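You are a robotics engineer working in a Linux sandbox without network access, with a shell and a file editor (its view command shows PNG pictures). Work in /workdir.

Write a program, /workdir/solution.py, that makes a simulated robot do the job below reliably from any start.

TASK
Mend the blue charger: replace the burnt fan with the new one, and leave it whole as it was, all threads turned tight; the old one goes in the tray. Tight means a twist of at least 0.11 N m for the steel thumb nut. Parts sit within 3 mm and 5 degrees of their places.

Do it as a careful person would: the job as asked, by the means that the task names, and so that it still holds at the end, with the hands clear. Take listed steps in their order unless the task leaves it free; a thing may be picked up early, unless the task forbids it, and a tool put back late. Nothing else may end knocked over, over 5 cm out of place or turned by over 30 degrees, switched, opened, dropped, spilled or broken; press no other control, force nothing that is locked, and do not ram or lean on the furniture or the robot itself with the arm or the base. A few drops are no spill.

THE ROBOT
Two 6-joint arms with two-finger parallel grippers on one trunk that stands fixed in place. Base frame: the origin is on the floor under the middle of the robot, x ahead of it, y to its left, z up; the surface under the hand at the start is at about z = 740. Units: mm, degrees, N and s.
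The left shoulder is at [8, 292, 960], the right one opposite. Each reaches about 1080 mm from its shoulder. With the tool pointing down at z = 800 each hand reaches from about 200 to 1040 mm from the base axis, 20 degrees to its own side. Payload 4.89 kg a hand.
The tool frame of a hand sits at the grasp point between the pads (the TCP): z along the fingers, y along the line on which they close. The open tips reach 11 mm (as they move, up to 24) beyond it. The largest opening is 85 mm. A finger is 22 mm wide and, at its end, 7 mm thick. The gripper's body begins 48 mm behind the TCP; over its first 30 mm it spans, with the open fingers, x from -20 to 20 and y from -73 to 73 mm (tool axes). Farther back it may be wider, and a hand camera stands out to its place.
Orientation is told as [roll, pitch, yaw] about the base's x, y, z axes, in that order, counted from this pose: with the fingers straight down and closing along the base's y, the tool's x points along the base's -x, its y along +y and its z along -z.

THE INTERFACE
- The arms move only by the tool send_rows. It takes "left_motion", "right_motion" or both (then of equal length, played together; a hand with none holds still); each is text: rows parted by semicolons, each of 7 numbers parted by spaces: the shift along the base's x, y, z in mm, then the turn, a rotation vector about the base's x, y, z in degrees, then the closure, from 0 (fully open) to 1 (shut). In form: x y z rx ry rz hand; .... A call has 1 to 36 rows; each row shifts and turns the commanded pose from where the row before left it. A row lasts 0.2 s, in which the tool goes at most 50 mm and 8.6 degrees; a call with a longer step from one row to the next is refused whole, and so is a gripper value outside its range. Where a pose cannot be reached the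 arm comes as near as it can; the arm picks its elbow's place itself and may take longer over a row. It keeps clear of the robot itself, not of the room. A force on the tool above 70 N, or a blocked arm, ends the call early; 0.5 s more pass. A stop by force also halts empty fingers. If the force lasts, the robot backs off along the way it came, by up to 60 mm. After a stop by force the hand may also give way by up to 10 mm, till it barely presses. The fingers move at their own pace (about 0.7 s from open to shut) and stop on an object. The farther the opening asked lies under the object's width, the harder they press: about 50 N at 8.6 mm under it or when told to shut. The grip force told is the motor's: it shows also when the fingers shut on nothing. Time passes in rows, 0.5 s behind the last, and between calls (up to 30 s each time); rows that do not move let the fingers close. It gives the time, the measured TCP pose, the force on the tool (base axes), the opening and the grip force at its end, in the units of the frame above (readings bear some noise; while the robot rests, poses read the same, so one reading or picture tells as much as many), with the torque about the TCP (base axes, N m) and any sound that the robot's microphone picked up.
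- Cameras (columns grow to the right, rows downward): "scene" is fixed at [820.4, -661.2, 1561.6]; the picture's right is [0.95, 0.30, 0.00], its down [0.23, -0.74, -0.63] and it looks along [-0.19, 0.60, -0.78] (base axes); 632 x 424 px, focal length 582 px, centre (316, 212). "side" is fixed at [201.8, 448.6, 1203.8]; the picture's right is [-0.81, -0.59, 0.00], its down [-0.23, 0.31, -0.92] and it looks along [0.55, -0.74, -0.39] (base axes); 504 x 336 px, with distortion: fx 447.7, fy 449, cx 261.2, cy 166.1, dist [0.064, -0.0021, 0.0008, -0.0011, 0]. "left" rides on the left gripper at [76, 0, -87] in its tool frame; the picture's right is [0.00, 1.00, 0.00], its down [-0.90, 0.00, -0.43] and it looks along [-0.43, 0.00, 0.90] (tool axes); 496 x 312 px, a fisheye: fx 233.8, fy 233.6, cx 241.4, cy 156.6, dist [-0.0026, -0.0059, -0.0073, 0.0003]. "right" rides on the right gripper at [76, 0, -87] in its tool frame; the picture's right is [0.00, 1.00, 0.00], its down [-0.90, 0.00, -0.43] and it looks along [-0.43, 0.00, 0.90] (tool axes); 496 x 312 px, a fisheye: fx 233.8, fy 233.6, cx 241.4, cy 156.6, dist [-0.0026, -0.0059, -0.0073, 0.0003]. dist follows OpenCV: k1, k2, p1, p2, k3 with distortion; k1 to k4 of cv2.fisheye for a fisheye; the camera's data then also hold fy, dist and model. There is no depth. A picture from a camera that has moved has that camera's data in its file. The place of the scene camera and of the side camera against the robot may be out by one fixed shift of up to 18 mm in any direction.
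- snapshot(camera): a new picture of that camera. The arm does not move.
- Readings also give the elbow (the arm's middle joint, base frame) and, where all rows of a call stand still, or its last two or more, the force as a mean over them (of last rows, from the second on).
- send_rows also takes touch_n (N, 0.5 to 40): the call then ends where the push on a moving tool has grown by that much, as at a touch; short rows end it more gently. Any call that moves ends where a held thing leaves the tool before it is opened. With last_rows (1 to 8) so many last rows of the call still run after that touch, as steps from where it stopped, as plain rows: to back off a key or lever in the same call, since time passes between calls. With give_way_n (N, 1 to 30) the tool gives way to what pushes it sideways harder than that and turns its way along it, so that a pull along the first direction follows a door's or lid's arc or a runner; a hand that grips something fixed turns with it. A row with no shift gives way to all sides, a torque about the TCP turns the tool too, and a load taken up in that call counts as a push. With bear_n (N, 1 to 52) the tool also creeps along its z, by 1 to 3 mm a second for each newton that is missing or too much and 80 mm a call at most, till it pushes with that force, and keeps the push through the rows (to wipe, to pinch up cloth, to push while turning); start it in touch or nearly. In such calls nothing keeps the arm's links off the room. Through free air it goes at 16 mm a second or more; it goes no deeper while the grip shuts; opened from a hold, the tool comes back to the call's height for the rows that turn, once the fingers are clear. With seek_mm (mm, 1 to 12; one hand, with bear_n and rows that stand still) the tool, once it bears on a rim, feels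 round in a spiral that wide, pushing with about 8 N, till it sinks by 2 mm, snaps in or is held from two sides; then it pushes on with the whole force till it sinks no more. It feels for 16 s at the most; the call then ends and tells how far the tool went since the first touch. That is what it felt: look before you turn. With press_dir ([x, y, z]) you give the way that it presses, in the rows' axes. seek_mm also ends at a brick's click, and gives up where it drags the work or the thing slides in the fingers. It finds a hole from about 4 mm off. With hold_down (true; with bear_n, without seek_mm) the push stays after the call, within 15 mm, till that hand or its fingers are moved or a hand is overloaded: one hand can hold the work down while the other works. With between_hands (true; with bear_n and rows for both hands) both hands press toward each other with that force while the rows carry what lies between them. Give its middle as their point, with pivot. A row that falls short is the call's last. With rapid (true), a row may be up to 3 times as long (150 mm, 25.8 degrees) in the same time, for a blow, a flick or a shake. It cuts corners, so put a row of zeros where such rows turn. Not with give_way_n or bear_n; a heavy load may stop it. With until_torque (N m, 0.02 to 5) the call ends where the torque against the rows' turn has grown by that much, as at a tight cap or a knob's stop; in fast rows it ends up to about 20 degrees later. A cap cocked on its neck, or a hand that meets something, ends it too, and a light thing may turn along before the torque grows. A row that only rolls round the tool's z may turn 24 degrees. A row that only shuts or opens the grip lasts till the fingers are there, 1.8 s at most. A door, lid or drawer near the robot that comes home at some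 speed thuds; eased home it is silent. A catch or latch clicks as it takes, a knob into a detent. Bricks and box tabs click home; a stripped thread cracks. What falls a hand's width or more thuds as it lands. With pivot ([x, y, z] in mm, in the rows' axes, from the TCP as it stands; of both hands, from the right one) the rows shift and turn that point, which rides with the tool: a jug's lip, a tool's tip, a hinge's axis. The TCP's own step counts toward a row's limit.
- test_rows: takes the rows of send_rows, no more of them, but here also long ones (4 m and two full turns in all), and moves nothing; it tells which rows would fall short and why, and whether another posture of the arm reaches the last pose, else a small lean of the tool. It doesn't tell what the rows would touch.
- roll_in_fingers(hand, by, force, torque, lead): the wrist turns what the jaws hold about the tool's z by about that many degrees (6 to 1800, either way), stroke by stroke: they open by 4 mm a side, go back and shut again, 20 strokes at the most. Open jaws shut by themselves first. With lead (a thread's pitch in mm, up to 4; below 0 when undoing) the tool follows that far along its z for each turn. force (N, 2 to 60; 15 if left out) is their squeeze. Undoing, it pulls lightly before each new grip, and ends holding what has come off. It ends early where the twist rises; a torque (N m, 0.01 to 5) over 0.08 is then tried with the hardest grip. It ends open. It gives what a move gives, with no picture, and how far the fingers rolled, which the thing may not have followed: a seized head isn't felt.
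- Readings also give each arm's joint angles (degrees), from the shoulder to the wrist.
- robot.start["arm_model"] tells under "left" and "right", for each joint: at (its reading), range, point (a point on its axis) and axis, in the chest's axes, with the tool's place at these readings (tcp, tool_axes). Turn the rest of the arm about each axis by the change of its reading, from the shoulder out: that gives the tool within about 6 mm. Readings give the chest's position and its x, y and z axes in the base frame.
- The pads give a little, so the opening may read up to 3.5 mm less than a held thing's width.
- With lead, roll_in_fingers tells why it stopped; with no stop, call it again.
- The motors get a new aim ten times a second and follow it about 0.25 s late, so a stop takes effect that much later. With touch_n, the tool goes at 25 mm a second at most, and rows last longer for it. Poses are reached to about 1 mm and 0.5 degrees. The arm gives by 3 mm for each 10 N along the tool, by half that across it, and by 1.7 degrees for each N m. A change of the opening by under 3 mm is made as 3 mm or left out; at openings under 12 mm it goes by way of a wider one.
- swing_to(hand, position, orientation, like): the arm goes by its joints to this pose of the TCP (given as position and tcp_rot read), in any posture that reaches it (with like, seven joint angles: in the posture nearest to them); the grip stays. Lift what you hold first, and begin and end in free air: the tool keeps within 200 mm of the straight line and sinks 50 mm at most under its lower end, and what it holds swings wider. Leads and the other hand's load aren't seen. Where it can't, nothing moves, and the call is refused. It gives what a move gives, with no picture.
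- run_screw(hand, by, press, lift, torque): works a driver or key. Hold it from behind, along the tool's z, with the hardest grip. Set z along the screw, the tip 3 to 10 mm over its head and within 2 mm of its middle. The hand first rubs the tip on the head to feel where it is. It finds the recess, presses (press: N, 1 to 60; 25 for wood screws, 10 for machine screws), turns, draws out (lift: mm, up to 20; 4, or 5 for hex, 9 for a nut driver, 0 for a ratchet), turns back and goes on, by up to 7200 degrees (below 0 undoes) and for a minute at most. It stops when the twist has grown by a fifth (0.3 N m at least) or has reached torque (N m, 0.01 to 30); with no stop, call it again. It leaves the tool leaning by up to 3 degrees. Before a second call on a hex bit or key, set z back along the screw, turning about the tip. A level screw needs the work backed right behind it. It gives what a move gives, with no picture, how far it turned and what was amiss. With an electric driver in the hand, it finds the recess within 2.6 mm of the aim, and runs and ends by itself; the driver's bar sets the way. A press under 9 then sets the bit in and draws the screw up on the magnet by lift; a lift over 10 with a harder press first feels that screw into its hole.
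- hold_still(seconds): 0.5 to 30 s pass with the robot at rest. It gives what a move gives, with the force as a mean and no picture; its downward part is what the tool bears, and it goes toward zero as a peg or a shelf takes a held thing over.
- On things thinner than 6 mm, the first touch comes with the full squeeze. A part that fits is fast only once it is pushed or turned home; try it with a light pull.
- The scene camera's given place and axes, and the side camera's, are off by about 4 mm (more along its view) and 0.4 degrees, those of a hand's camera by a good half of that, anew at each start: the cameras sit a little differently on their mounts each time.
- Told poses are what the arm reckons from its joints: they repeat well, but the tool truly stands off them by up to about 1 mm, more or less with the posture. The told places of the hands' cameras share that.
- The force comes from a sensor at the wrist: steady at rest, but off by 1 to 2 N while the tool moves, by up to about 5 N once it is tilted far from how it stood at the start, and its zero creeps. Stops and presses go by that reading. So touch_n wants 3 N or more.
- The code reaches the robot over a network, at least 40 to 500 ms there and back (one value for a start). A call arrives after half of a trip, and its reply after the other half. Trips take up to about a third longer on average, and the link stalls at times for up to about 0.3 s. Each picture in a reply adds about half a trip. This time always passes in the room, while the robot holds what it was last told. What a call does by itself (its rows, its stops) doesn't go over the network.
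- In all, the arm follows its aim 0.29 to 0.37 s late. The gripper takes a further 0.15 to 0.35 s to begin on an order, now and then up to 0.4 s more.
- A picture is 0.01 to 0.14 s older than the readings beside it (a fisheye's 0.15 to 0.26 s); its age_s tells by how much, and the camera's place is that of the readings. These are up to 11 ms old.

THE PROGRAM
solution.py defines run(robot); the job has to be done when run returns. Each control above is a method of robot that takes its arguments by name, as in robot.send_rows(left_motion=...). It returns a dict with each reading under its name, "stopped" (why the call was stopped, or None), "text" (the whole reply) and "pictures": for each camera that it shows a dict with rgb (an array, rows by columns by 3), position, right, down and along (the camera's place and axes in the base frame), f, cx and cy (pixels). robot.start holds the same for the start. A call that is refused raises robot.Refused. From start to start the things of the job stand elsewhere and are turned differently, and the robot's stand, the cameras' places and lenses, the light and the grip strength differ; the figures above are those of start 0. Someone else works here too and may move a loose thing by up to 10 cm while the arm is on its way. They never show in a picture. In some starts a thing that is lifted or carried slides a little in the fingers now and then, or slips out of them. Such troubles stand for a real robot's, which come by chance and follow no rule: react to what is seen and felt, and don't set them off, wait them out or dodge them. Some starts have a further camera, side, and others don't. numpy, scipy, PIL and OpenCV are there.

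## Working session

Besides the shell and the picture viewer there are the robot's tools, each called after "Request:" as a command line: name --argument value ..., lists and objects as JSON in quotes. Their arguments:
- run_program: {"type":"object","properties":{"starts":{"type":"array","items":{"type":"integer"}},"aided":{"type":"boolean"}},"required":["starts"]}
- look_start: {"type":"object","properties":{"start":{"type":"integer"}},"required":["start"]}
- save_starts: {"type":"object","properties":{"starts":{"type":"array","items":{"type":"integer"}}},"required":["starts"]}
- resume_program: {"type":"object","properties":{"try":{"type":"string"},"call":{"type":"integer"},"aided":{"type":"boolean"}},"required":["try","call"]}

Start 0 reads:
clock: 0.0
left_position: [555.5, 74.1, 1023.6]
left_tcp_rot: [0.0, 0.0, 0.1]
left_force: [0.0, 0.0, 0.0]
left_ft_torque: [0.0, 0.0, 0.0]
left_grip_width: 85.1
left_finger_force: 0.1
left_joint angles: [22.1, 15.2, 0.0, 90.2, 105.5, 90.0, 22.2]
left_elbow: [160.9, 371.0, 1370.0]
right_position: [623.3, -449.6, 1020.2]
right_tcp_rot: [0.0, 0.0, 0.0]
right_force: [0.0, 0.0, 0.0]
right_ft_torque: [0.0, 0.0, 0.0]
right_grip_width: 85.1
right_finger_force: 0.2
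right_joint angles: [-16.8, 10.0, 0.0, 97.3, 107.2, 90.0, -16.8]
right_elbow: [133.1, -433.9, 1378.9]
chest position: [-0.0, 0.0, 960.0]
chest axes: [[1.0, 0.0004, 0.0], [-0.0004, 1.0, 0.0], [0.0, 0.0, 1.0]]
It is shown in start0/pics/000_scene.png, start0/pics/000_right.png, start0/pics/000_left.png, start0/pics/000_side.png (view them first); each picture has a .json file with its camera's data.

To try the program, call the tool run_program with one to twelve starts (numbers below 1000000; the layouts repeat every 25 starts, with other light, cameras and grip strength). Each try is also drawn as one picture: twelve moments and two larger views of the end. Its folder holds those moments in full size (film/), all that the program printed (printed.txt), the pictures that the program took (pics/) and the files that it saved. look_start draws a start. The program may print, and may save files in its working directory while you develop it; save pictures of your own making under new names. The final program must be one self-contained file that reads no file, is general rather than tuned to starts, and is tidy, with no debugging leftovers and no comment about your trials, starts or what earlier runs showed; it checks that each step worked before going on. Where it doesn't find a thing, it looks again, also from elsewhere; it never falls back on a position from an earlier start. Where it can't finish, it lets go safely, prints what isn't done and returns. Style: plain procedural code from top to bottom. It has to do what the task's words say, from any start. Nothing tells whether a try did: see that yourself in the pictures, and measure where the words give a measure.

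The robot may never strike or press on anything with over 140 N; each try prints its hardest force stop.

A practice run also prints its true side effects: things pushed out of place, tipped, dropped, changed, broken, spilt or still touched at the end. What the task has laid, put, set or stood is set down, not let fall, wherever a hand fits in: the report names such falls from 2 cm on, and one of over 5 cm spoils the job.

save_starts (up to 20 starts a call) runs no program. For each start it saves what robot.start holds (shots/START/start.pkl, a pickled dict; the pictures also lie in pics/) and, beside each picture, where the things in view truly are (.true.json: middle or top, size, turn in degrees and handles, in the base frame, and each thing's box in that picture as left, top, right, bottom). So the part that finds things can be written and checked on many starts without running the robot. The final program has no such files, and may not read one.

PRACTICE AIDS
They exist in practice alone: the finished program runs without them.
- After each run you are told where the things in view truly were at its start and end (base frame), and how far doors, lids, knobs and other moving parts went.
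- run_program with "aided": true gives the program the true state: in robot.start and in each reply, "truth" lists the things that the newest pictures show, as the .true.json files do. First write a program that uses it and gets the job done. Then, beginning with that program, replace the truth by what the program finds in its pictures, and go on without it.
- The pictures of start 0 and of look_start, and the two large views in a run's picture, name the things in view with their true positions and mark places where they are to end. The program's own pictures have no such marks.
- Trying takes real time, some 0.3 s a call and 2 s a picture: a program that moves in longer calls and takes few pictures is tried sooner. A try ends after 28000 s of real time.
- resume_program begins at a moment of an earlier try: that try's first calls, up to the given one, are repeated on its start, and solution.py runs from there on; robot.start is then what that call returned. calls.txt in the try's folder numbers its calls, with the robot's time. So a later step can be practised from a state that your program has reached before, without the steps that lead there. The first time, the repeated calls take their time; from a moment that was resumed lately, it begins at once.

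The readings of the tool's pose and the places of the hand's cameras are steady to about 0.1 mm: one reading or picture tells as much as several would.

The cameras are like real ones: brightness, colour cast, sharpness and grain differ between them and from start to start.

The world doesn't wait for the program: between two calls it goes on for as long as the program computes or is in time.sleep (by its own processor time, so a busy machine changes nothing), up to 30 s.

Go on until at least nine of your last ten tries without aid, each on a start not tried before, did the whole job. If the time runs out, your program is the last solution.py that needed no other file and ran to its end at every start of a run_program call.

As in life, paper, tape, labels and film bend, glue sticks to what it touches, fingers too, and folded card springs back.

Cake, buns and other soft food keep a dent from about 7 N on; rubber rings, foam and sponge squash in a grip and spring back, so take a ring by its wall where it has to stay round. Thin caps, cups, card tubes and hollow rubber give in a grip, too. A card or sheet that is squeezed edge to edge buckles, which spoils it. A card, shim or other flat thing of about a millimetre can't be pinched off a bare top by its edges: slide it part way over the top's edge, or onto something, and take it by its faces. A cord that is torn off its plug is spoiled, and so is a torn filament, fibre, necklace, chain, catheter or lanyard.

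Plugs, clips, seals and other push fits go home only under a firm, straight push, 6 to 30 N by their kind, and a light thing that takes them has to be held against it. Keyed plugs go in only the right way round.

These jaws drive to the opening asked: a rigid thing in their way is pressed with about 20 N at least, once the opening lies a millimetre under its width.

```bash
cd /workdir; ls -laR . | head -50; cat start0/pics/*.json; nproc; free -g; python3 -c "import cv2, scipy, numpy; print(cv2.__version__, scipy.__version__, numpy.__version__)"
```

```text
.:
total 16
drwxr-xr-x  4 agent agent 4096 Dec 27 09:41 .
drwxr-xr-x 22 root  root  4096 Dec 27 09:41 ..
drwxr-xr-x  2 agent agent 4096 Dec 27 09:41 pics
drwxr-xr-x  3 agent agent 4096 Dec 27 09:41 start0

./pics:
total 8
drwxr-xr-x 2 agent agent 4096 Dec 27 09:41 .
drwxr-xr-x 4 agent agent 4096 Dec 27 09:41 ..

./start0:
total 12
drwxr-xr-x 3 agent agent 4096 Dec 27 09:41 .
drwxr-xr-x 4 agent agent 4096 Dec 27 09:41 ..
drwxr-xr-x 2 agent agent 4096 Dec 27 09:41 pics

./start0/pics:
total 1284
drwxr-xr-x 2 agent agent   4096 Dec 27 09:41 .
drwxr-xr-x 3 agent agent   4096 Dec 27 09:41 ..
-rw-r--r-- 1 agent agent    270 Jan  1  1970 000_left.json
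-rw-r--r-- 1 agent agent 245267 Jan  1  1970 000_left.png
-rw-r--r-- 1 agent agent    273 Jan  1  1970 000_right.json
-rw-r--r-- 1 agent agent 256101 Jan  1  1970 000_right.png
-rw-r--r-- 1 agent agent    195 Jan  1  1970 000_scene.json
-rw-r--r-- 1 agent agent 476840 Jan  1  1970 000_scene.png
-rw-r--r-- 1 agent agent    271 Jan  1  1970 000_side.json
-rw-r--r-- 1 agent agent 305390 Jan  1  1970 000_side.png
{"position": [479.6, 73.5, 1110.5], "right": [-0.0008, 1.0, 0.0013], "down": [0.9021, 0.0001, 0.4314], "along": [0.4314, 0.0015, -0.9021], "f": 233.8, "cx": 241.4, "cy": 156.6, "fy": 233.6, "dist": [-0.0026, -0.0059, -0.0073, 0.0003], "model": "fisheye", "age_s": 0.201}{"position": [547.8, -449.4, 1106.5], "right": [-0.0003, 1.0, 0.0017], "down": [0.9026, -0.0005, 0.4304], "along": [0.4304, 0.0016, -0.9026], "f": 233.8, "cx": 241.4, "cy": 156.6, "fy": 233.6, "dist": [-0.0026, -0.0059, -0.0073, 0.0003], "model": "fisheye", "age_s": 0.228}{"position": [820.4, -661.2, 1561.6], "right": [0.9533, 0.3021, 0.0], "down": [0.2344, -0.7396, -0.631], "along": [-0.1906, 0.6015, -0.7758], "f": 582.5, "cx": 316.0, "cy": 212.0, "age_s": 0.094}{"position": [201.8, 448.6, 1203.8], "right": [-0.806, -0.592, 0.0], "down": [-0.2286, 0.3113, -0.9224], "along": [0.546, -0.7434, -0.3862], "f": 447.7, "cx": 261.2, "cy": 166.1, "fy": 449.0, "dist": [0.064, -0.0021, 0.0008, -0.0011, 0], "model": "radial", "age_s": 0.08}2
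               total        used        free      shared  buff/cache   available
Mem:               3           0           3           0           0           3
Swap:              0           0           0
4.12.0 1.16.1 2.3.5
```

View /workdir/start0/pics/000_scene.png

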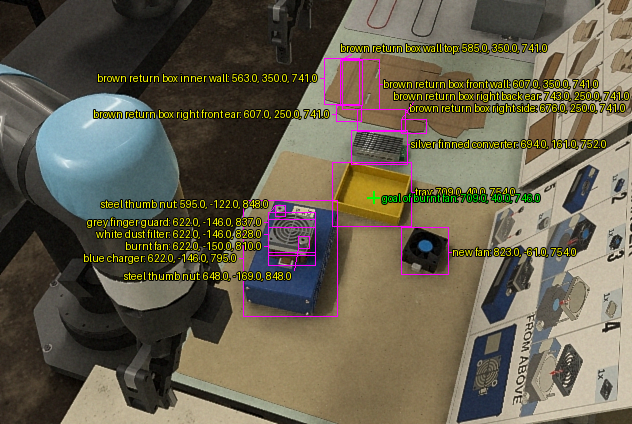

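View /workdir/start0/pics/000_right.png

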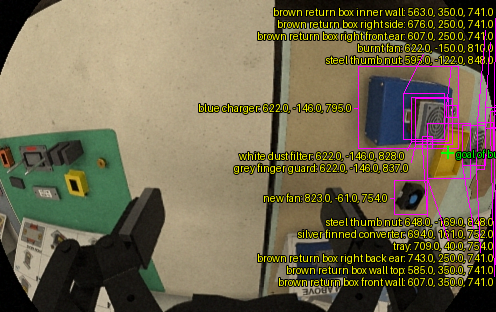

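View /workdir/start0/pics/000_left.png

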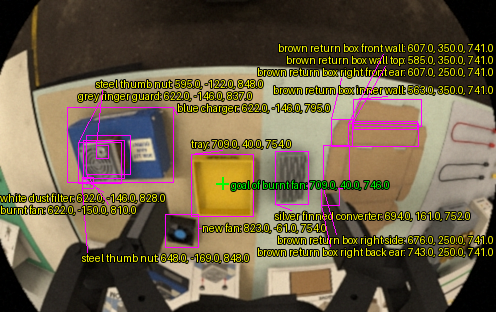

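View /workdir/start0/pics/000_side.png

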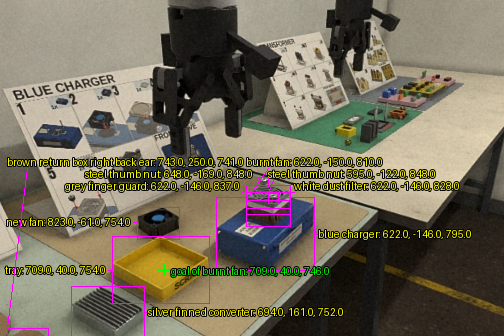

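Request:
save_starts --starts '[0,1,2,3,4,5,6,7,8,9,10,11,12,13,14,15,16,17,18,19]'

```text
shots/0: start.pkl, pics/000_scene.true.json, pics/000_right.true.json, pics/000_left.true.json, pics/000_side.true.json
shots/1: start.pkl, pics/000_scene.true.json, pics/000_right.true.json, pics/000_left.true.json, pics/000_side.true.json
shots/2: start.pkl, pics/000_scene.true.json, pics/000_right.true.json, pics/000_left.true.json, pics/000_side.true.json
shots/3: start.pkl, pics/000_scene.true.json, pics/000_right.true.json, pics/000_left.true.json, pics/000_side.true.json
shots/4: start.pkl, pics/000_scene.true.json, pics/000_right.true.json, pics/000_left.true.json, pics/000_side.true.json
shots/5: start.pkl, pics/000_scene.true.json, pics/000_right.true.json, pics/000_left.true.json, pics/000_side.true.json
shots/6: start.pkl, pics/000_scene.true.json, pics/000_right.true.json, pics/000_left.true.json, pics/000_side.true.json
shots/7: start.pkl, pics/000_scene.true.json, pics/000_right.true.json, pics/000_left.true.json, pics/000_side.true.json
shots/8: start.pkl, pics/000_scene.true.json, pics/000_right.true.json, pics/000_left.true.json, pics/000_side.true.json
shots/9: start.pkl, pics/000_scene.true.json, pics/000_right.true.json, pics/000_left.true.json, pics/000_side.true.json
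shots/10: start.pkl, pics/000_scene.true.json, pics/000_right.true.json, pics/000_left.true.json, pics/000_side.true.json
shots/11: start.pkl, pics/000_scene.true.json, pics/000_right.true.json, pics/000_left.true.json, pics/000_side.true.json
shots/12: start.pkl, pics/000_scene.true.json, pics/000_right.true.json, pics/000_left.true.json, pics/000_side.true.json
shots/13: start.pkl, pics/000_scene.true.json, pics/000_right.true.json, pics/000_left.true.json, pics/000_side.true.json
shots/14: start.pkl, pics/000_scene.true.json, pics/000_right.true.json, pics/000_left.true.json, pics/000_side.true.json
shots/15: start.pkl, pics/000_scene.true.json, pics/000_right.true.json, pics/000_left.true.json, pics/000_side.true.json
shots/16: start.pkl, pics/000_scene.true.json, pics/000_right.true.json, pics/000_left.true.json, pics/000_side.true.json
shots/17: start.pkl, pics/000_scene.true.json, pics/000_right.true.json, pics/000_left.true.json, pics/000_side.true.json
shots/18: start.pkl, pics/000_scene.true.json, pics/000_right.true.json, pics/000_left.true.json, pics/000_side.true.json
shots/19: start.pkl, pics/000_scene.true.json, pics/000_right.true.json, pics/000_left.true.json, pics/000_side.true.json
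```

Request:
save_starts --starts '[20,21,22,23,24]'

```text
shots/20: start.pkl, pics/000_scene.true.json, pics/000_right.true.json, pics/000_left.true.json, pics/000_side.true.json
shots/21: start.pkl, pics/000_scene.true.json, pics/000_right.true.json, pics/000_left.true.json, pics/000_side.true.json
shots/22: start.pkl, pics/000_scene.true.json, pics/000_right.true.json, pics/000_left.true.json, pics/000_side.true.json
shots/23: start.pkl, pics/000_scene.true.json, pics/000_right.true.json, pics/000_left.true.json, pics/000_side.true.json
shots/24: start.pkl, pics/000_scene.true.json, pics/000_right.true.json, pics/000_left.true.json, pics/000_side.true.json
```

```bash
cd /workdir; ls -R shots/0; cat shots/0/pics/000_scene.true.json; echo; python3 -c "
import pickle
s=pickle.load(open('shots/0/start.pkl','rb'))
for k,v in s.items():
    if k=='pictures':
        for c,p in v.items(): print(c,{a:(b if a!='rgb' else b.shape) for a,b in p.items()})
    else: print(k,v)
"
```

```text
shots/0:
pics
start.pkl

shots/0/pics:
000_left.json
000_left.png
000_left.true.json
000_right.json
000_right.png
000_right.true.json
000_scene.json
000_scene.png
000_scene.true.json
000_side.json
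000_side.png
000_side.true.json
{"time_s": 0.0, "things": [{"name": "blue charger", "centre": [622.0, -146.0, 795.0], "size": [176.0, 108.0, 108.0], "yaw": -86.0, "tilt": 0, "foot_top_z": [742.0, 849.0], "box": [243, 200, 337, 316]}, {"name": "new fan", "centre": [823.0, -61.0, 754.0], "size": [69.0, 60.0, 25.0], "yaw": -100.0, "tilt": 0, "foot_top_z": [742.0, 767.0], "box": [401, 227, 448, 274]}, {"name": "white dust filter", "centre": [622.0, -146.0, 828.0], "size": [60.0, 60.0, 10.0], "yaw": -86.0, "tilt": 0, "foot_top_z": [823.0, 833.0], "box": [268, 219, 315, 255]}, {"name": "grey finger guard", "centre": [622.0, -146.0, 837.0], "size": [60.0, 60.0, 9.0], "yaw": -86.0, "tilt": 0, "foot_top_z": [833.0, 842.0], "box": [268, 212, 315, 252]}, {"name": "steel thumb nut", "centre": [595.0, -122.0, 848.0], "size": [16.0, 16.0, 14.0], "yaw": -86.0, "tilt": 0, "foot_top_z": [841.0, 855.0], "box": [275, 205, 285, 216]}, {"name": "steel thumb nut", "centre": [648.0, -169.0, 848.0], "size": [16.0, 16.0, 14.0], "yaw": -86.0, "tilt": 0, "foot_top_z": [841.0, 855.0], "box": [298, 236, 309, 248]}, {"name": "burnt fan", "centre": [622.0, -150.0, 810.0], "size": [69.0, 60.0, 25.0], "yaw": -86.0, "tilt": 0, "foot_top_z": [798.0, 823.0], "box": [268, 227, 315, 265]}, {"name": "tray", "top": [709.0, 40.0, 746.0], "size": [94.0, 110.0], "yaw": -90.0}, {"name": "silver finned converter", "centre": [694.0, 161.0, 752.0], "size": [102.0, 50.0, 24.0], "yaw": 3.0, "tilt": 0, "foot_top_z": [740.0, 764.0], "box": [351, 130, 407, 164]}, {"name": "tray", "centre": [709.0, 40.0, 754.0], "size": [104.0, 120.0, 24.0], "yaw": -90.0, "tilt": 0, "foot_top_z": [742.0, 766.0], "box": [332, 162, 411, 226]}, {"name": "brown return box right front ear", "centre": [607.0, 250.0, 741.0], "handles": [[589.0, 254.0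, 741.0]], "moves": "turns", "axis": [0.0, 1.0, 0.0], "pivot": [630.0, 249.0, 741.0], "now": -0.0, "shut_open": [90.0, 0.0], "box": [336, 105, 361, 121]}, {"name": "brown return box right side", "centre": [676.0, 250.0, 741.0], "moves": "turns", "axis": [-1.0, 0.0, 0.0], "pivot": [676.0, 269.0, 741.0], "now": 0.0, "shut_open": [90.0, 0.0], "box": [357, 109, 405, 131]}, {"name": "brown return box right back ear", "centre": [743.0, 250.0, 741.0], "handles": [[759.0, 254.0, 741.0]], "moves": "turns", "axis": [0.0, -1.0, 0.0], "pivot": [721.0, 249.0, 741.0], "now": 0.0, "shut_open": [90.0, 0.0], "box": [401, 119, 426, 133]}, {"name": "brown return box inner wall", "centre": [563.0, 350.0, 741.0], "handles": [[552.0, 350.0, 741.0]], "moves": "turns", "axis": [0.0, 1.0, 0.0], "pivot": [582.0, 350.0, 741.0], "now": 0.0, "shut_open": [90.0, 0.0], "box": [324, 58, 359, 104]}, {"name": "brown return box wall top", "centre": [585.0, 350.0, 741.0], "moves": "turns", "axis": [0.0, 1.0, 0.0], "pivot": [589.0, 350.0, 741.0], "now": -0.0, "shut_open": [90.0, 0.0], "box": [340, 60, 362, 105]}, {"name": "brown return box front wall", "centre": [607.0, 350.0, 741.0], "moves": "turns", "axis": [0.0, 1.0, 0.0], "pivot": [627.0, 350.0, 741.0], "now": -0.0, "shut_open": [90.0, 0.0], "box": [342, 59, 379, 109]}]}
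stopped None
text clock: 0.0
left_position: [555.5, 74.1, 1023.6]
left_tcp_rot: [0.0, 0.0, 0.1]
left_force: [0.0, 0.0, 0.0]
left_ft_torque: [0.0, 0.0, 0.0]
left_grip_width: 85.1
left_finger_force: 0.1
left_joint angles: [22.1, 15.2, 0.0, 90.2, 105.5, 90.0, 22.2]
left_elbow: [160.9, 371.0, 1370.0]
right_position: [623.3, -449.6, 1020.2]
right_tcp_rot: [0.0, 0.0, 0.0]
right_force: [0.0, 0.0, 0.0]
right_ft_torque: [0.0, 0.0, 0.0]
right_grip_width: 85.1
right_finger_force: 0.2
right_joint angles: [-16.8, 10.0, 0.0, 97.3, 107.2, 90.0, -16.8]
right_elbow: [133.1, -433.9, 1378.9]
chest position: [-0.0, 0.0, 960.0]
chest axes: [[1.0, 0.0004, 0.0], [-0.0004, 1.0, 0.0], [0.0, 0.0, 1.0]]
clock 0.0
left_position [555.5, 74.1, 1023.6]
left_tcp_rot [0.0, 0.0, 0.1]
left_force [0.0, 0.0, 0.0]
left_ft_torque [0.0, 0.0, 0.0]
left_grip_width 85.1
left_finger_force 0.1
left_joint angles [22.1, 15.2, 0.0, 90.2, 105.5, 90.0, 22.2]
left_elbow [160.9, 371.0, 1370.0]
right_position [623.3, -449.6, 1020.2]
right_tcp_rot [0.0, 0.0, 0.0]
right_force [0.0, 0.0, 0.0]
right_ft_torque [0.0, 0.0, 0.0]
right_grip_width 85.1
right_finger_force 0.2
right_joint angles [-16.8, 10.0, 0.0, 97.3, 107.2, 90.0, -16.8]
right_elbow [133.1, -433.9, 1378.9]
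chest position [-0.0, 0.0, 960.0]
chest axes [[1.0, 0.0004, 0.0], [-0.0004, 1.0, 0.0], [0.0, 0.0, 1.0]]
scene {'position': array([ 820.4, -661.2, 1561.6]), 'right': array([0.9533, 0.3021, 0.    ]), 'down': array([ 0.2344, -0.7396, -0.631 ]), 'along': array([-0.1906,  0.6015, -0.7758]), 'f': 582.5, 'cx': 316.0, 'cy': 212.0, 'age_s': 0.094, 'rgb': (424, 632, 3)}
right {'position': array([ 547.8, -449.4, 1106.5]), 'right': array([-3.0e-04,  1.0e+00,  1.7e-03]), 'down': array([ 9.026e-01, -5.000e-04,  4.304e-01]), 'along': array([ 0.4304,  0.0016, -0.9026]), 'f': 233.8, 'cx': 241.4, 'cy': 156.6, 'fy': 233.6, 'dist': array([-0.0026, -0.0059, -0.0073,  0.0003]), 'model': 'fisheye', 'age_s': 0.228, 'rgb': (312, 496, 3)}
left {'position': array([ 479.6,   73.5, 1110.5]), 'right': array([-8.0e-04,  1.0e+00,  1.3e-03]), 'down': array([9.021e-01, 1.000e-04, 4.314e-01]), 'along': array([ 0.4314,  0.0015, -0.9021]), 'f': 233.8, 'cx': 241.4, 'cy': 156.6, 'fy': 233.6, 'dist': array([-0.0026, -0.0059, -0.0073,  0.0003]), 'model': 'fisheye', 'age_s': 0.201, 'rgb': (312, 496, 3)}
side {'position': array([ 201.8,  448.6, 1203.8]), 'right': array([-0.806, -0.592,  0.   ]), 'down': array([-0.2286,  0.3113, -0.9224]), 'along': array([ 0.546 , -0.7434, -0.3862]), 'f': 447.7, 'cx': 261.2, 'cy': 166.1, 'fy': 449.0, 'dist': array([ 0.064 , -0.0021,  0.0008, -0.0011,  0.    ]), 'model': 'radial', 'age_s': 0.08, 'rgb': (336, 504, 3)}
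arm_model {'left': {'at': [22.14, 15.24, 0.0, 90.22, 105.48, 90.02, 22.18], 'range': [[-170.0, 170.0], [-95.0, 112.0], [0.0, 0.0], [2.0, 164.0], [-66.0, 273.0], [-170.0, 170.0], [-175.0, 175.0]], 'point': [[60.0, 420.0, 0.0], [8.0, 292.2, 0.0], [8.0, 292.2, 0.0], [160.8, 371.4, 410.1], [510.8, 229.0, 305.6], [462.9, 111.4, 305.6], [555.6, 73.7, 205.6]], 'axis': [[0.0, 0.0, -1.0], [0.3769, 0.9262, 0.0], [0.0, 0.0, 0.0], [0.3769, 0.9262, 0.0], [-0.3769, -0.9262, 0.0], [0.9262, -0.3769, 0.0005], [-0.0006, -0.0001, 1.0]], 'slides': [False, False, False, False, False, False, False], 'tcp': [555.7, 73.7, 63.6], 'tool_axes': [[-1.0, -0.0006, -0.0006], [-0.0006, 1.0, 0.0001], [0.0006, 0.0001, -1.0]]}, 'right': {'at': [-16.78, 9.96, 0.0, 97.31, 107.24, 89.98, -16.78], 'range': [[-170.0, 170.0], [-95.0, 112.0], [0.0, 0.0], [2.0, 164.0], [-66.0, 273.0], [-170.0, 170.0], [-175.0, 175.0]], 'point': [[60.0, -420.0, 0.0], [99.9, -287.9, 0.0], [99.9, -287.9, 0.0], [132.4, -434.5, 418.6], [490.8, -542.6, 302.2], [527.5, -421.0, 302.2], [623.2, -449.8, 202.2]], 'axis': [[0.0, 0.0, 1.0], [0.2887, 0.9574, 0.0], [0.0, 0.0, 0.0], [0.2887, 0.9574, 0.0], [-0.2887, -0.9574, 0.0], [-0.9574, 0.2887, 0.0004], [-0.0003, 0.0005, -1.0]], 'slides': [False, False, False, False, False, False, False], 'tcp': [623.1, -449.8, 60.2], 'tool_axes': [[-1.0, 0.0001, 0.0003], [0.0001, 1.0, 0.0005], [-0.0003, 0.0005, -1.0]]}}
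```

```bash
cd /workdir; mkdir -p v; python3 -c "
import pickle,cv2,numpy as np,json
for i in range(25):
    s=pickle.load(open(f'shots/{i}/start.pkl','rb'))
    t=json.load(open(f'shots/{i}/pics/000_scene.true.json'))['things']
    o=[]
    for x in t:
        if x['name'] in('blue charger','new fan','tray','steel thumb nut','burnt fan') and 'centre' in x: o.append((x['name'][:6],[int(v) for v in x['centre']],x['yaw']))
    print(i,'side' in s, s['left_position'],s['right_position'],s['scene']['position'],s['scene']['rgb'].shape,s['left']['rgb'].shape,s['left'].get('model'),s['left']['f'])
    print('   ',o)
s=pickle.load(open('shots/0/start.pkl','rb'))
for c in ['scene','side','left','right']:
    im=s[c]['rgb'][...,::-1]
    cv2.imwrite(f'v/s0_{c}.png',cv2.resize(im,None,fx=2.5,fy=2.5,interpolation=cv2.INTER_CUBIC))
"
```

```text
Traceback (most recent call last):
  File "<string>", line 9, in <module>
    print(i,'side' in s, s['left_position'],s['right_position'],s['scene']['position'],s['scene']['rgb'].shape,s['left']['rgb'].shape,s['left'].get('model'),s['left']['f'])
                                                                ~^^^^^^^^^
KeyError: 'scene'
```

View /workdir/v/s0_scene.png

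```text
The path /workdir/v/s0_scene.png does not exist. Please provide a valid path.
```

View /workdir/v/s0_side.png

```text
The path /workdir/v/s0_side.png does not exist. Please provide a valid path.
```

```bash
cd /workdir; mkdir -p v; python3 -c "
import pickle,cv2,numpy as np,json
for i in range(25):
    s=pickle.load(open(f'shots/{i}/start.pkl','rb'))
    P=s['pictures']
    t=json.load(open(f'shots/{i}/pics/000_scene.true.json'))['things']
    o=[]
    for x in t:
        if x['name'] in('blue charger','new fan','tray','steel thumb nut','burnt fan') and 'centre' in x: o.append((x['name'][:6],[int(v) for v in x['centre']],x['yaw']))
    print(i,'side' in P, s['left_position'],s['right_position'],P['scene']['position'],P['scene']['rgb'].shape,P['left']['rgb'].shape,P['left'].get('model'),P['left']['f'])
    print('   ',o)
s=pickle.load(open('shots/0/start.pkl','rb'))['pictures']
for c in ['scene','side','left','right']:
    im=s[c]['rgb'][...,::-1]
    cv2.imwrite(f'v/s0_{c}.png',cv2.resize(im,None,fx=2.5,fy=2.5,interpolation=cv2.INTER_CUBIC))
"
```

```text
0 True [555.5, 74.1, 1023.6] [623.3, -449.6, 1020.2] [ 820.4 -661.2 1561.6] (424, 632, 3) (312, 496, 3) fisheye 233.8
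    [('blue c', [622, -146, 795], -86.0), ('new fa', [823, -61, 754], -100.0), ('steel ', [595, -122, 848], -86.0), ('steel ', [648, -169, 848], -86.0), ('burnt ', [622, -150, 810], -86.0), ('tray', [709, 40, 754], -90.0)]
1 True [592.1, 155.1, 1012.3] [620.6, -414.7, 1086.4] [1012.2 -516.7 1528.8] (424, 632, 3) (312, 496, 3) fisheye 233.8
    [('blue c', [657, -105, 795], -97.0), ('new fa', [596, -269, 754], 53.0), ('steel ', [636, -77, 848], -97.0), ('steel ', [679, -133, 848], -97.0), ('burnt ', [657, -110, 810], -97.0), ('tray', [660, 90, 754], -90.0)]
2 True [547.6, 243.9, 1116.3] [663.1, -296.9, 1023.0] [ 536.8  680.8 1366.6] (424, 632, 3) (312, 496, 3) fisheye 233.8
    [('blue c', [630, -51, 795], -77.0), ('new fa', [794, -9, 754], 57.0), ('steel ', [600, -33, 848], -77.0), ('steel ', [660, -70, 848], -77.0), ('burnt ', [631, -56, 810], -77.0), ('tray', [709, 190, 754], -90.0)]
3 True [698.1, 285.3, 1023.2] [691.4, -255.2, 1021.2] [1105.2 -417.8 1478. ] (424, 632, 3) (312, 496, 3) fisheye 233.8
    [('blue c', [738, -36, 795], -63.0), ('new fa', [802, -218, 754], -68.0), ('steel ', [704, -25, 848], -63.0), ('steel ', [771, -47, 848], -63.0), ('burnt ', [740, -40, 810], -63.0), ('tray', [810, 140, 754], -90.0)]
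4 True [585.6, 145.5, 1043.0] [588.8, -388.3, 1093.7] [ 718.3  445.6 1476.9] (424, 632, 3) (312, 496, 3) fisheye 233.8
    [('blue c', [852, -175, 795], -28.0), ('new fa', [738, -353, 754], 158.0), ('steel ', [818, -185, 848], -28.0), ('steel ', [886, -165, 848], -28.0), ('burnt ', [856, -177, 810], -28.0)]
5 True [551.2, 255.3, 1030.2] [685.3, -205.2, 1010.0] [ 534.6  719.7 1132.9] (424, 632, 3) (312, 496, 3) fisheye 233.8
    [('blue c', [847, -6, 795], -78.0), ('new fa', [684, 21, 754], -132.0), ('steel ', [817, 13, 848], -78.0), ('steel ', [877, -25, 848], -78.0), ('burnt ', [848, -11, 810], -78.0), ('tray', [810, 190, 754], -90.0)]
6 True [600.1, 230.3, 1101.0] [514.2, -223.3, 1059.5] [ 530.1 -521.6 1527.8] (424, 632, 3) (312, 496, 3) fisheye 233.8
    [('blue c', [723, -79, 795], -124.0), ('new fa', [900, -73, 754], 110.0), ('steel ', [717, -45, 848], -124.0), ('steel ', [730, -114, 848], -124.0), ('burnt ', [721, -83, 810], -124.0), ('tray', [810, 90, 754], -90.0)]
7 True [546.1, 126.9, 1088.0] [580.8, -371.2, 1025.8] [ 820.2 -643.3 1457.3] (424, 632, 3) (312, 496, 3) fisheye 233.8
    [('blue c', [592, -107, 795], -97.0), ('new fa', [741, -91, 754], 103.0), ('steel ', [570, -79, 848], -97.0), ('steel ', [614, -134, 848], -97.0), ('burnt ', [592, -111, 810], -97.0), ('tray', [659, 90, 754], -90.0)]
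8 True [609.0, 292.9, 1064.0] [538.1, -260.0, 1104.8] [ 962.2 -530.5 1443.3] (424, 632, 3) (312, 496, 3) fisheye 233.8
    [('blue c', [814, -48, 795], -103.0), ('new fa', [637, 1, 754], -144.0), ('steel ', [795, -18, 848], -103.0), ('steel ', [833, -78, 848], -103.0), ('burnt ', [813, -53, 810], -103.0), ('tray', [710, 140, 754], -90.0)]
9 True [516.5, 217.3, 1103.2] [684.5, -366.8, 1041.6] [ 576.6  648.3 1375.8] (424, 632, 3) (312, 496, 3) fisheye 233.8
    [('blue c', [824, -26, 795], -48.0), ('new fa', [582, -191, 754], 3.0), ('steel ', [789, -24, 848], -48.0), ('steel ', [859, -28, 848], -48.0), ('burnt ', [827, -29, 810], -48.0), ('tray', [619, 41, 754], -10.0)]
10 True [558.8, 201.3, 1020.6] [558.0, -266.7, 1078.5] [ 482.1  583.6 1333.1] (424, 632, 3) (312, 496, 3) fisheye 233.8
    [('blue c', [781, -80, 795], -137.0), ('new fa', [594, -83, 754], -164.0), ('steel ', [782, -45, 848], -137.0), ('steel ', [780, -116, 848], -137.0), ('burnt ', [778, -83, 810], -137.0), ('tray', [710, 140, 754], -90.0)]
11 True [512.7, 226.7, 1100.7] [619.8, -346.1, 1015.1] [ 659.4 -684.3 1532.3] (424, 632, 3) (312, 496, 3) fisheye 233.8
    [('blue c', [849, -61, 795], -118.0), ('new fa', [909, -224, 754], 82.0), ('steel ', [838, -27, 848], -118.0), ('steel ', [859, -95, 848], -118.0), ('burnt ', [846, -65, 810], -118.0)]
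12 True [533.7, 171.6, 1114.3] [572.9, -246.1, 1074.8] [ 506.4 -628.6 1353.6] (424, 632, 3) (312, 496, 3) fisheye 233.8
    [('blue c', [823, -130, 795], -93.0), ('new fa', [636, 13, 754], 82.0), ('steel ', [799, -103, 848], -93.0), ('steel ', [846, -156, 848], -93.0), ('burnt ', [822, -134, 810], -93.0), ('tray', [760, 140, 754], -90.0)]
13 True [538.5, 155.2, 1084.8] [610.5, -250.7, 1013.4] [ 553.2  550.  1380.1] (424, 632, 3) (312, 496, 3) fisheye 233.8
    [('blue c', [681, -78, 795], -119.0), ('new fa', [771, -275, 754], -112.0), ('steel ', [671, -44, 848], -119.0), ('steel ', [691, -112, 848], -119.0), ('burnt ', [679, -82, 810], -119.0), ('tray', [710, 90, 754], -90.0)]
14 True [556.2, 72.7, 1085.0] [657.3, -461.8, 1067.8] [ 975.2 -622.1 1502.4] (424, 632, 3) (312, 496, 3) fisheye 233.8
    [('blue c', [680, -178, 795], -108.0), ('new fa', [664, -338, 754], -68.0), ('steel ', [663, -147, 848], -108.0), ('steel ', [696, -210, 848], -108.0), ('burnt ', [678, -183, 810], -108.0), ('tray', [710, 40, 754], -90.0)]
15 True [509.0, 234.0, 1116.5] [661.1, -302.4, 1016.4] [ 544.2  639.9 1406.6] (424, 632, 3) (312, 496, 3) fisheye 233.8
    [('blue c', [883, -63, 795], -123.0), ('new fa', [728, -75, 754], -150.0), ('steel ', [876, -29, 848], -123.0), ('steel ', [891, -98, 848], -123.0), ('burnt ', [881, -67, 810], -123.0)]
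16 True [644.2, 265.9, 1098.0] [549.2, -335.8, 1117.2] [ 367.6 -657.4 1374. ] (424, 632, 3) (312, 496, 3) fisheye 233.8
    [('blue c', [625, -71, 795], -89.0), ('new fa', [868, -68, 754], -153.0), ('steel ', [600, -46, 848], -89.0), ('steel ', [651, -95, 848], -89.0), ('burnt ', [625, -75, 810], -89.0), ('tray', [709, 140, 754], -90.0)]
17 True [547.9, 118.4, 1055.9] [565.4, -474.2, 1100.2] [ 460.7  493.7 1333.3] (424, 632, 3) (312, 496, 3) fisheye 233.8
    [('blue c', [878, -198, 795], -76.0), ('new fa', [612, -269, 754], -110.0), ('steel ', [848, -180, 848], -76.0), ('steel ', [909, -216, 848], -76.0), ('burnt ', [879, -203, 810], -76.0), ('tray', [691, -123, 754], 29.0)]
18 True [555.3, 75.5, 1086.7] [609.1, -411.9, 1067.3] [ 320.2 -705.4 1308.8] (424, 632, 3) (312, 496, 3) fisheye 233.8
    [('blue c', [779, -194, 795], -62.0), ('new fa', [834, -376, 754], -148.0), ('steel ', [745, -184, 848], -62.0), ('steel ', [813, -204, 848], -62.0), ('burnt ', [781, -198, 810], -62.0), ('tray', [810, -10, 754], -90.0)]
19 True [518.4, 213.1, 1088.2] [528.0, -188.9, 1063.2] [ 581.5 -771.9 1119.2] (424, 632, 3) (312, 496, 3) fisheye 233.8
    [('blue c', [639, -22, 795], -95.0), ('new fa', [762, -203, 754], 7.0), ('steel ', [617, 5, 848], -95.0), ('steel ', [662, -49, 848], -95.0), ('burnt ', [639, -27, 810], -95.0), ('tray', [710, 140, 754], -90.0)]
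20 True [526.5, 192.0, 1066.8] [604.0, -208.2, 1026.9] [ 516.9 -544.7 1437.5] (424, 632, 3) (312, 496, 3) fisheye 233.8
    [('blue c', [835, -43, 795], -92.0), ('new fa', [621, -45, 754], -52.0), ('steel ', [811, -17, 848], -92.0), ('steel ', [859, -69, 848], -92.0), ('burnt ', [835, -47, 810], -92.0), ('tray', [710, 140, 754], -90.0)]
21 True [521.5, 204.9, 1040.2] [571.4, -345.0, 1082.3] [ 958.4 -946.8 1595.6] (424, 632, 3) (312, 496, 3) fisheye 233.8
    [('blue c', [743, -95, 795], -134.0), ('new fa', [735, -262, 754], 131.0), ('steel ', [742, -59, 848], -134.0), ('steel ', [743, -130, 848], -134.0), ('burnt ', [740, -98, 810], -134.0), ('tray', [709, 90, 754], -90.0)]
22 True [527.5, 190.3, 1113.8] [631.8, -364.3, 1074.2] [ 963.  -472.  1594.4] (424, 632, 3) (312, 496, 3) fisheye 233.8
    [('blue c', [644, -126, 795], -94.0), ('new fa', [774, -151, 754], 99.0), ('steel ', [620, -99, 848], -94.0), ('steel ', [667, -152, 848], -94.0), ('burnt ', [643, -130, 810], -94.0), ('tray', [630, 99, 754], -101.0)]
23 True [552.1, 94.5, 1103.4] [587.0, -491.6, 1042.0] [ 226.  -538.1 1544.8] (424, 632, 3) (312, 496, 3) fisheye 233.8
    [('blue c', [668, -177, 795], -77.0), ('new fa', [795, -284, 754], -6.0), ('steel ', [638, -158, 848], -77.0), ('steel ', [698, -196, 848], -77.0), ('burnt ', [669, -181, 810], -77.0), ('tray', [709, 40, 754], -90.0)]
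24 True [536.4, 163.4, 1103.1] [557.5, -325.4, 1076.1] [ 580.3 -641.5 1523.2] (424, 632, 3) (312, 496, 3) fisheye 233.8
    [('blue c', [713, -154, 795], -104.0), ('new fa', [618, -315, 754], 159.0), ('steel ', [695, -123, 848], -104.0), ('steel ', [731, -184, 848], -104.0), ('burnt ', [712, -158, 810], -104.0)]
```

View /workdir/v/s0_scene.png

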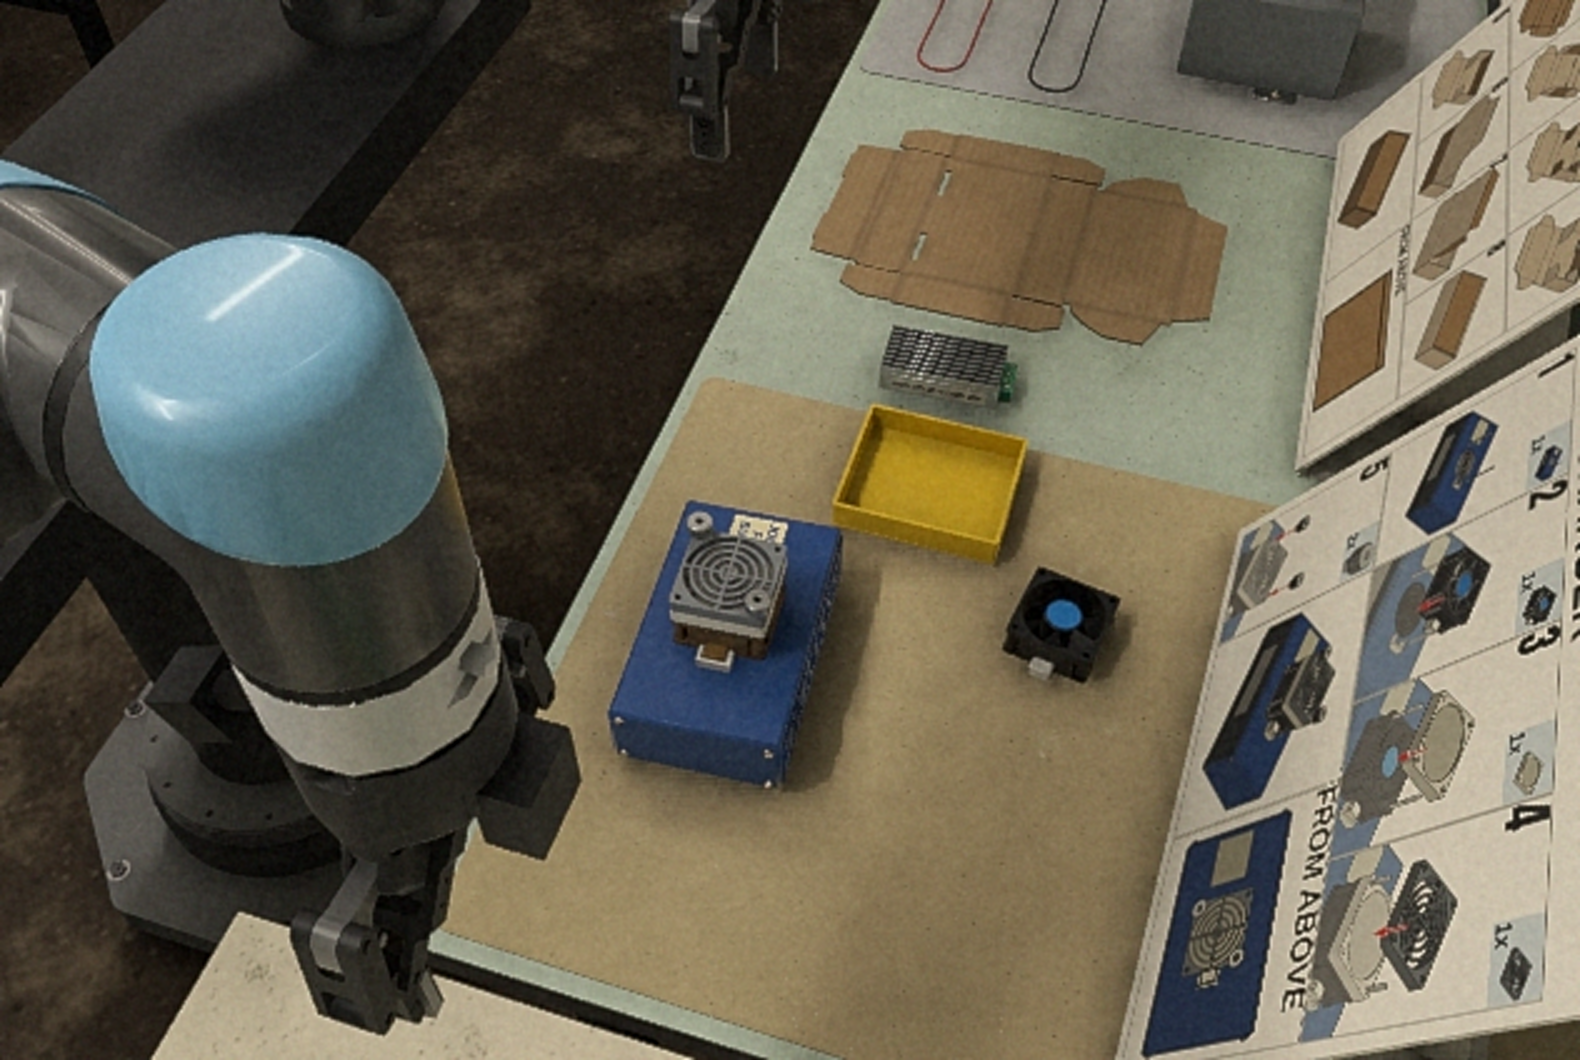

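View /workdir/v/s0_side.png

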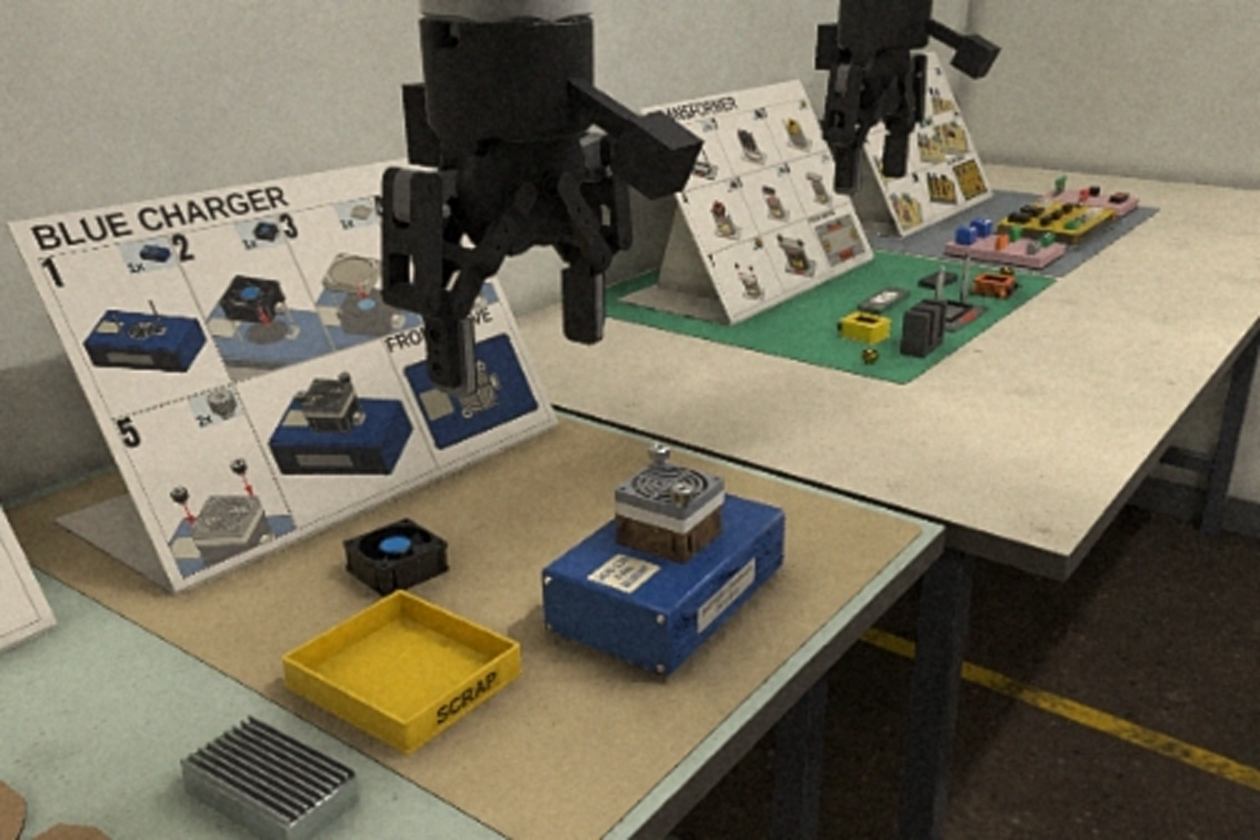

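```bash
cd /workdir; python3 -c "
import pickle,cv2,numpy as np,json
for name,rng in [('a',range(1,13)),('b',range(13,25))]:
    ims=[]
    for i in rng:
        P=pickle.load(open(f'shots/{i}/start.pkl','rb'))['pictures']
        im=P['scene']['rgb'][...,::-1].copy()
        cv2.putText(im,str(i),(5,25),0,1,(0,255,255),2)
        ims.append(im)
    g=np.vstack([np.hstack(ims[k:k+3]) for k in range(0,12,3)])
    cv2.imwrite(f'v/sheet_{name}.png',g)
"
```

```text
(no output)
```

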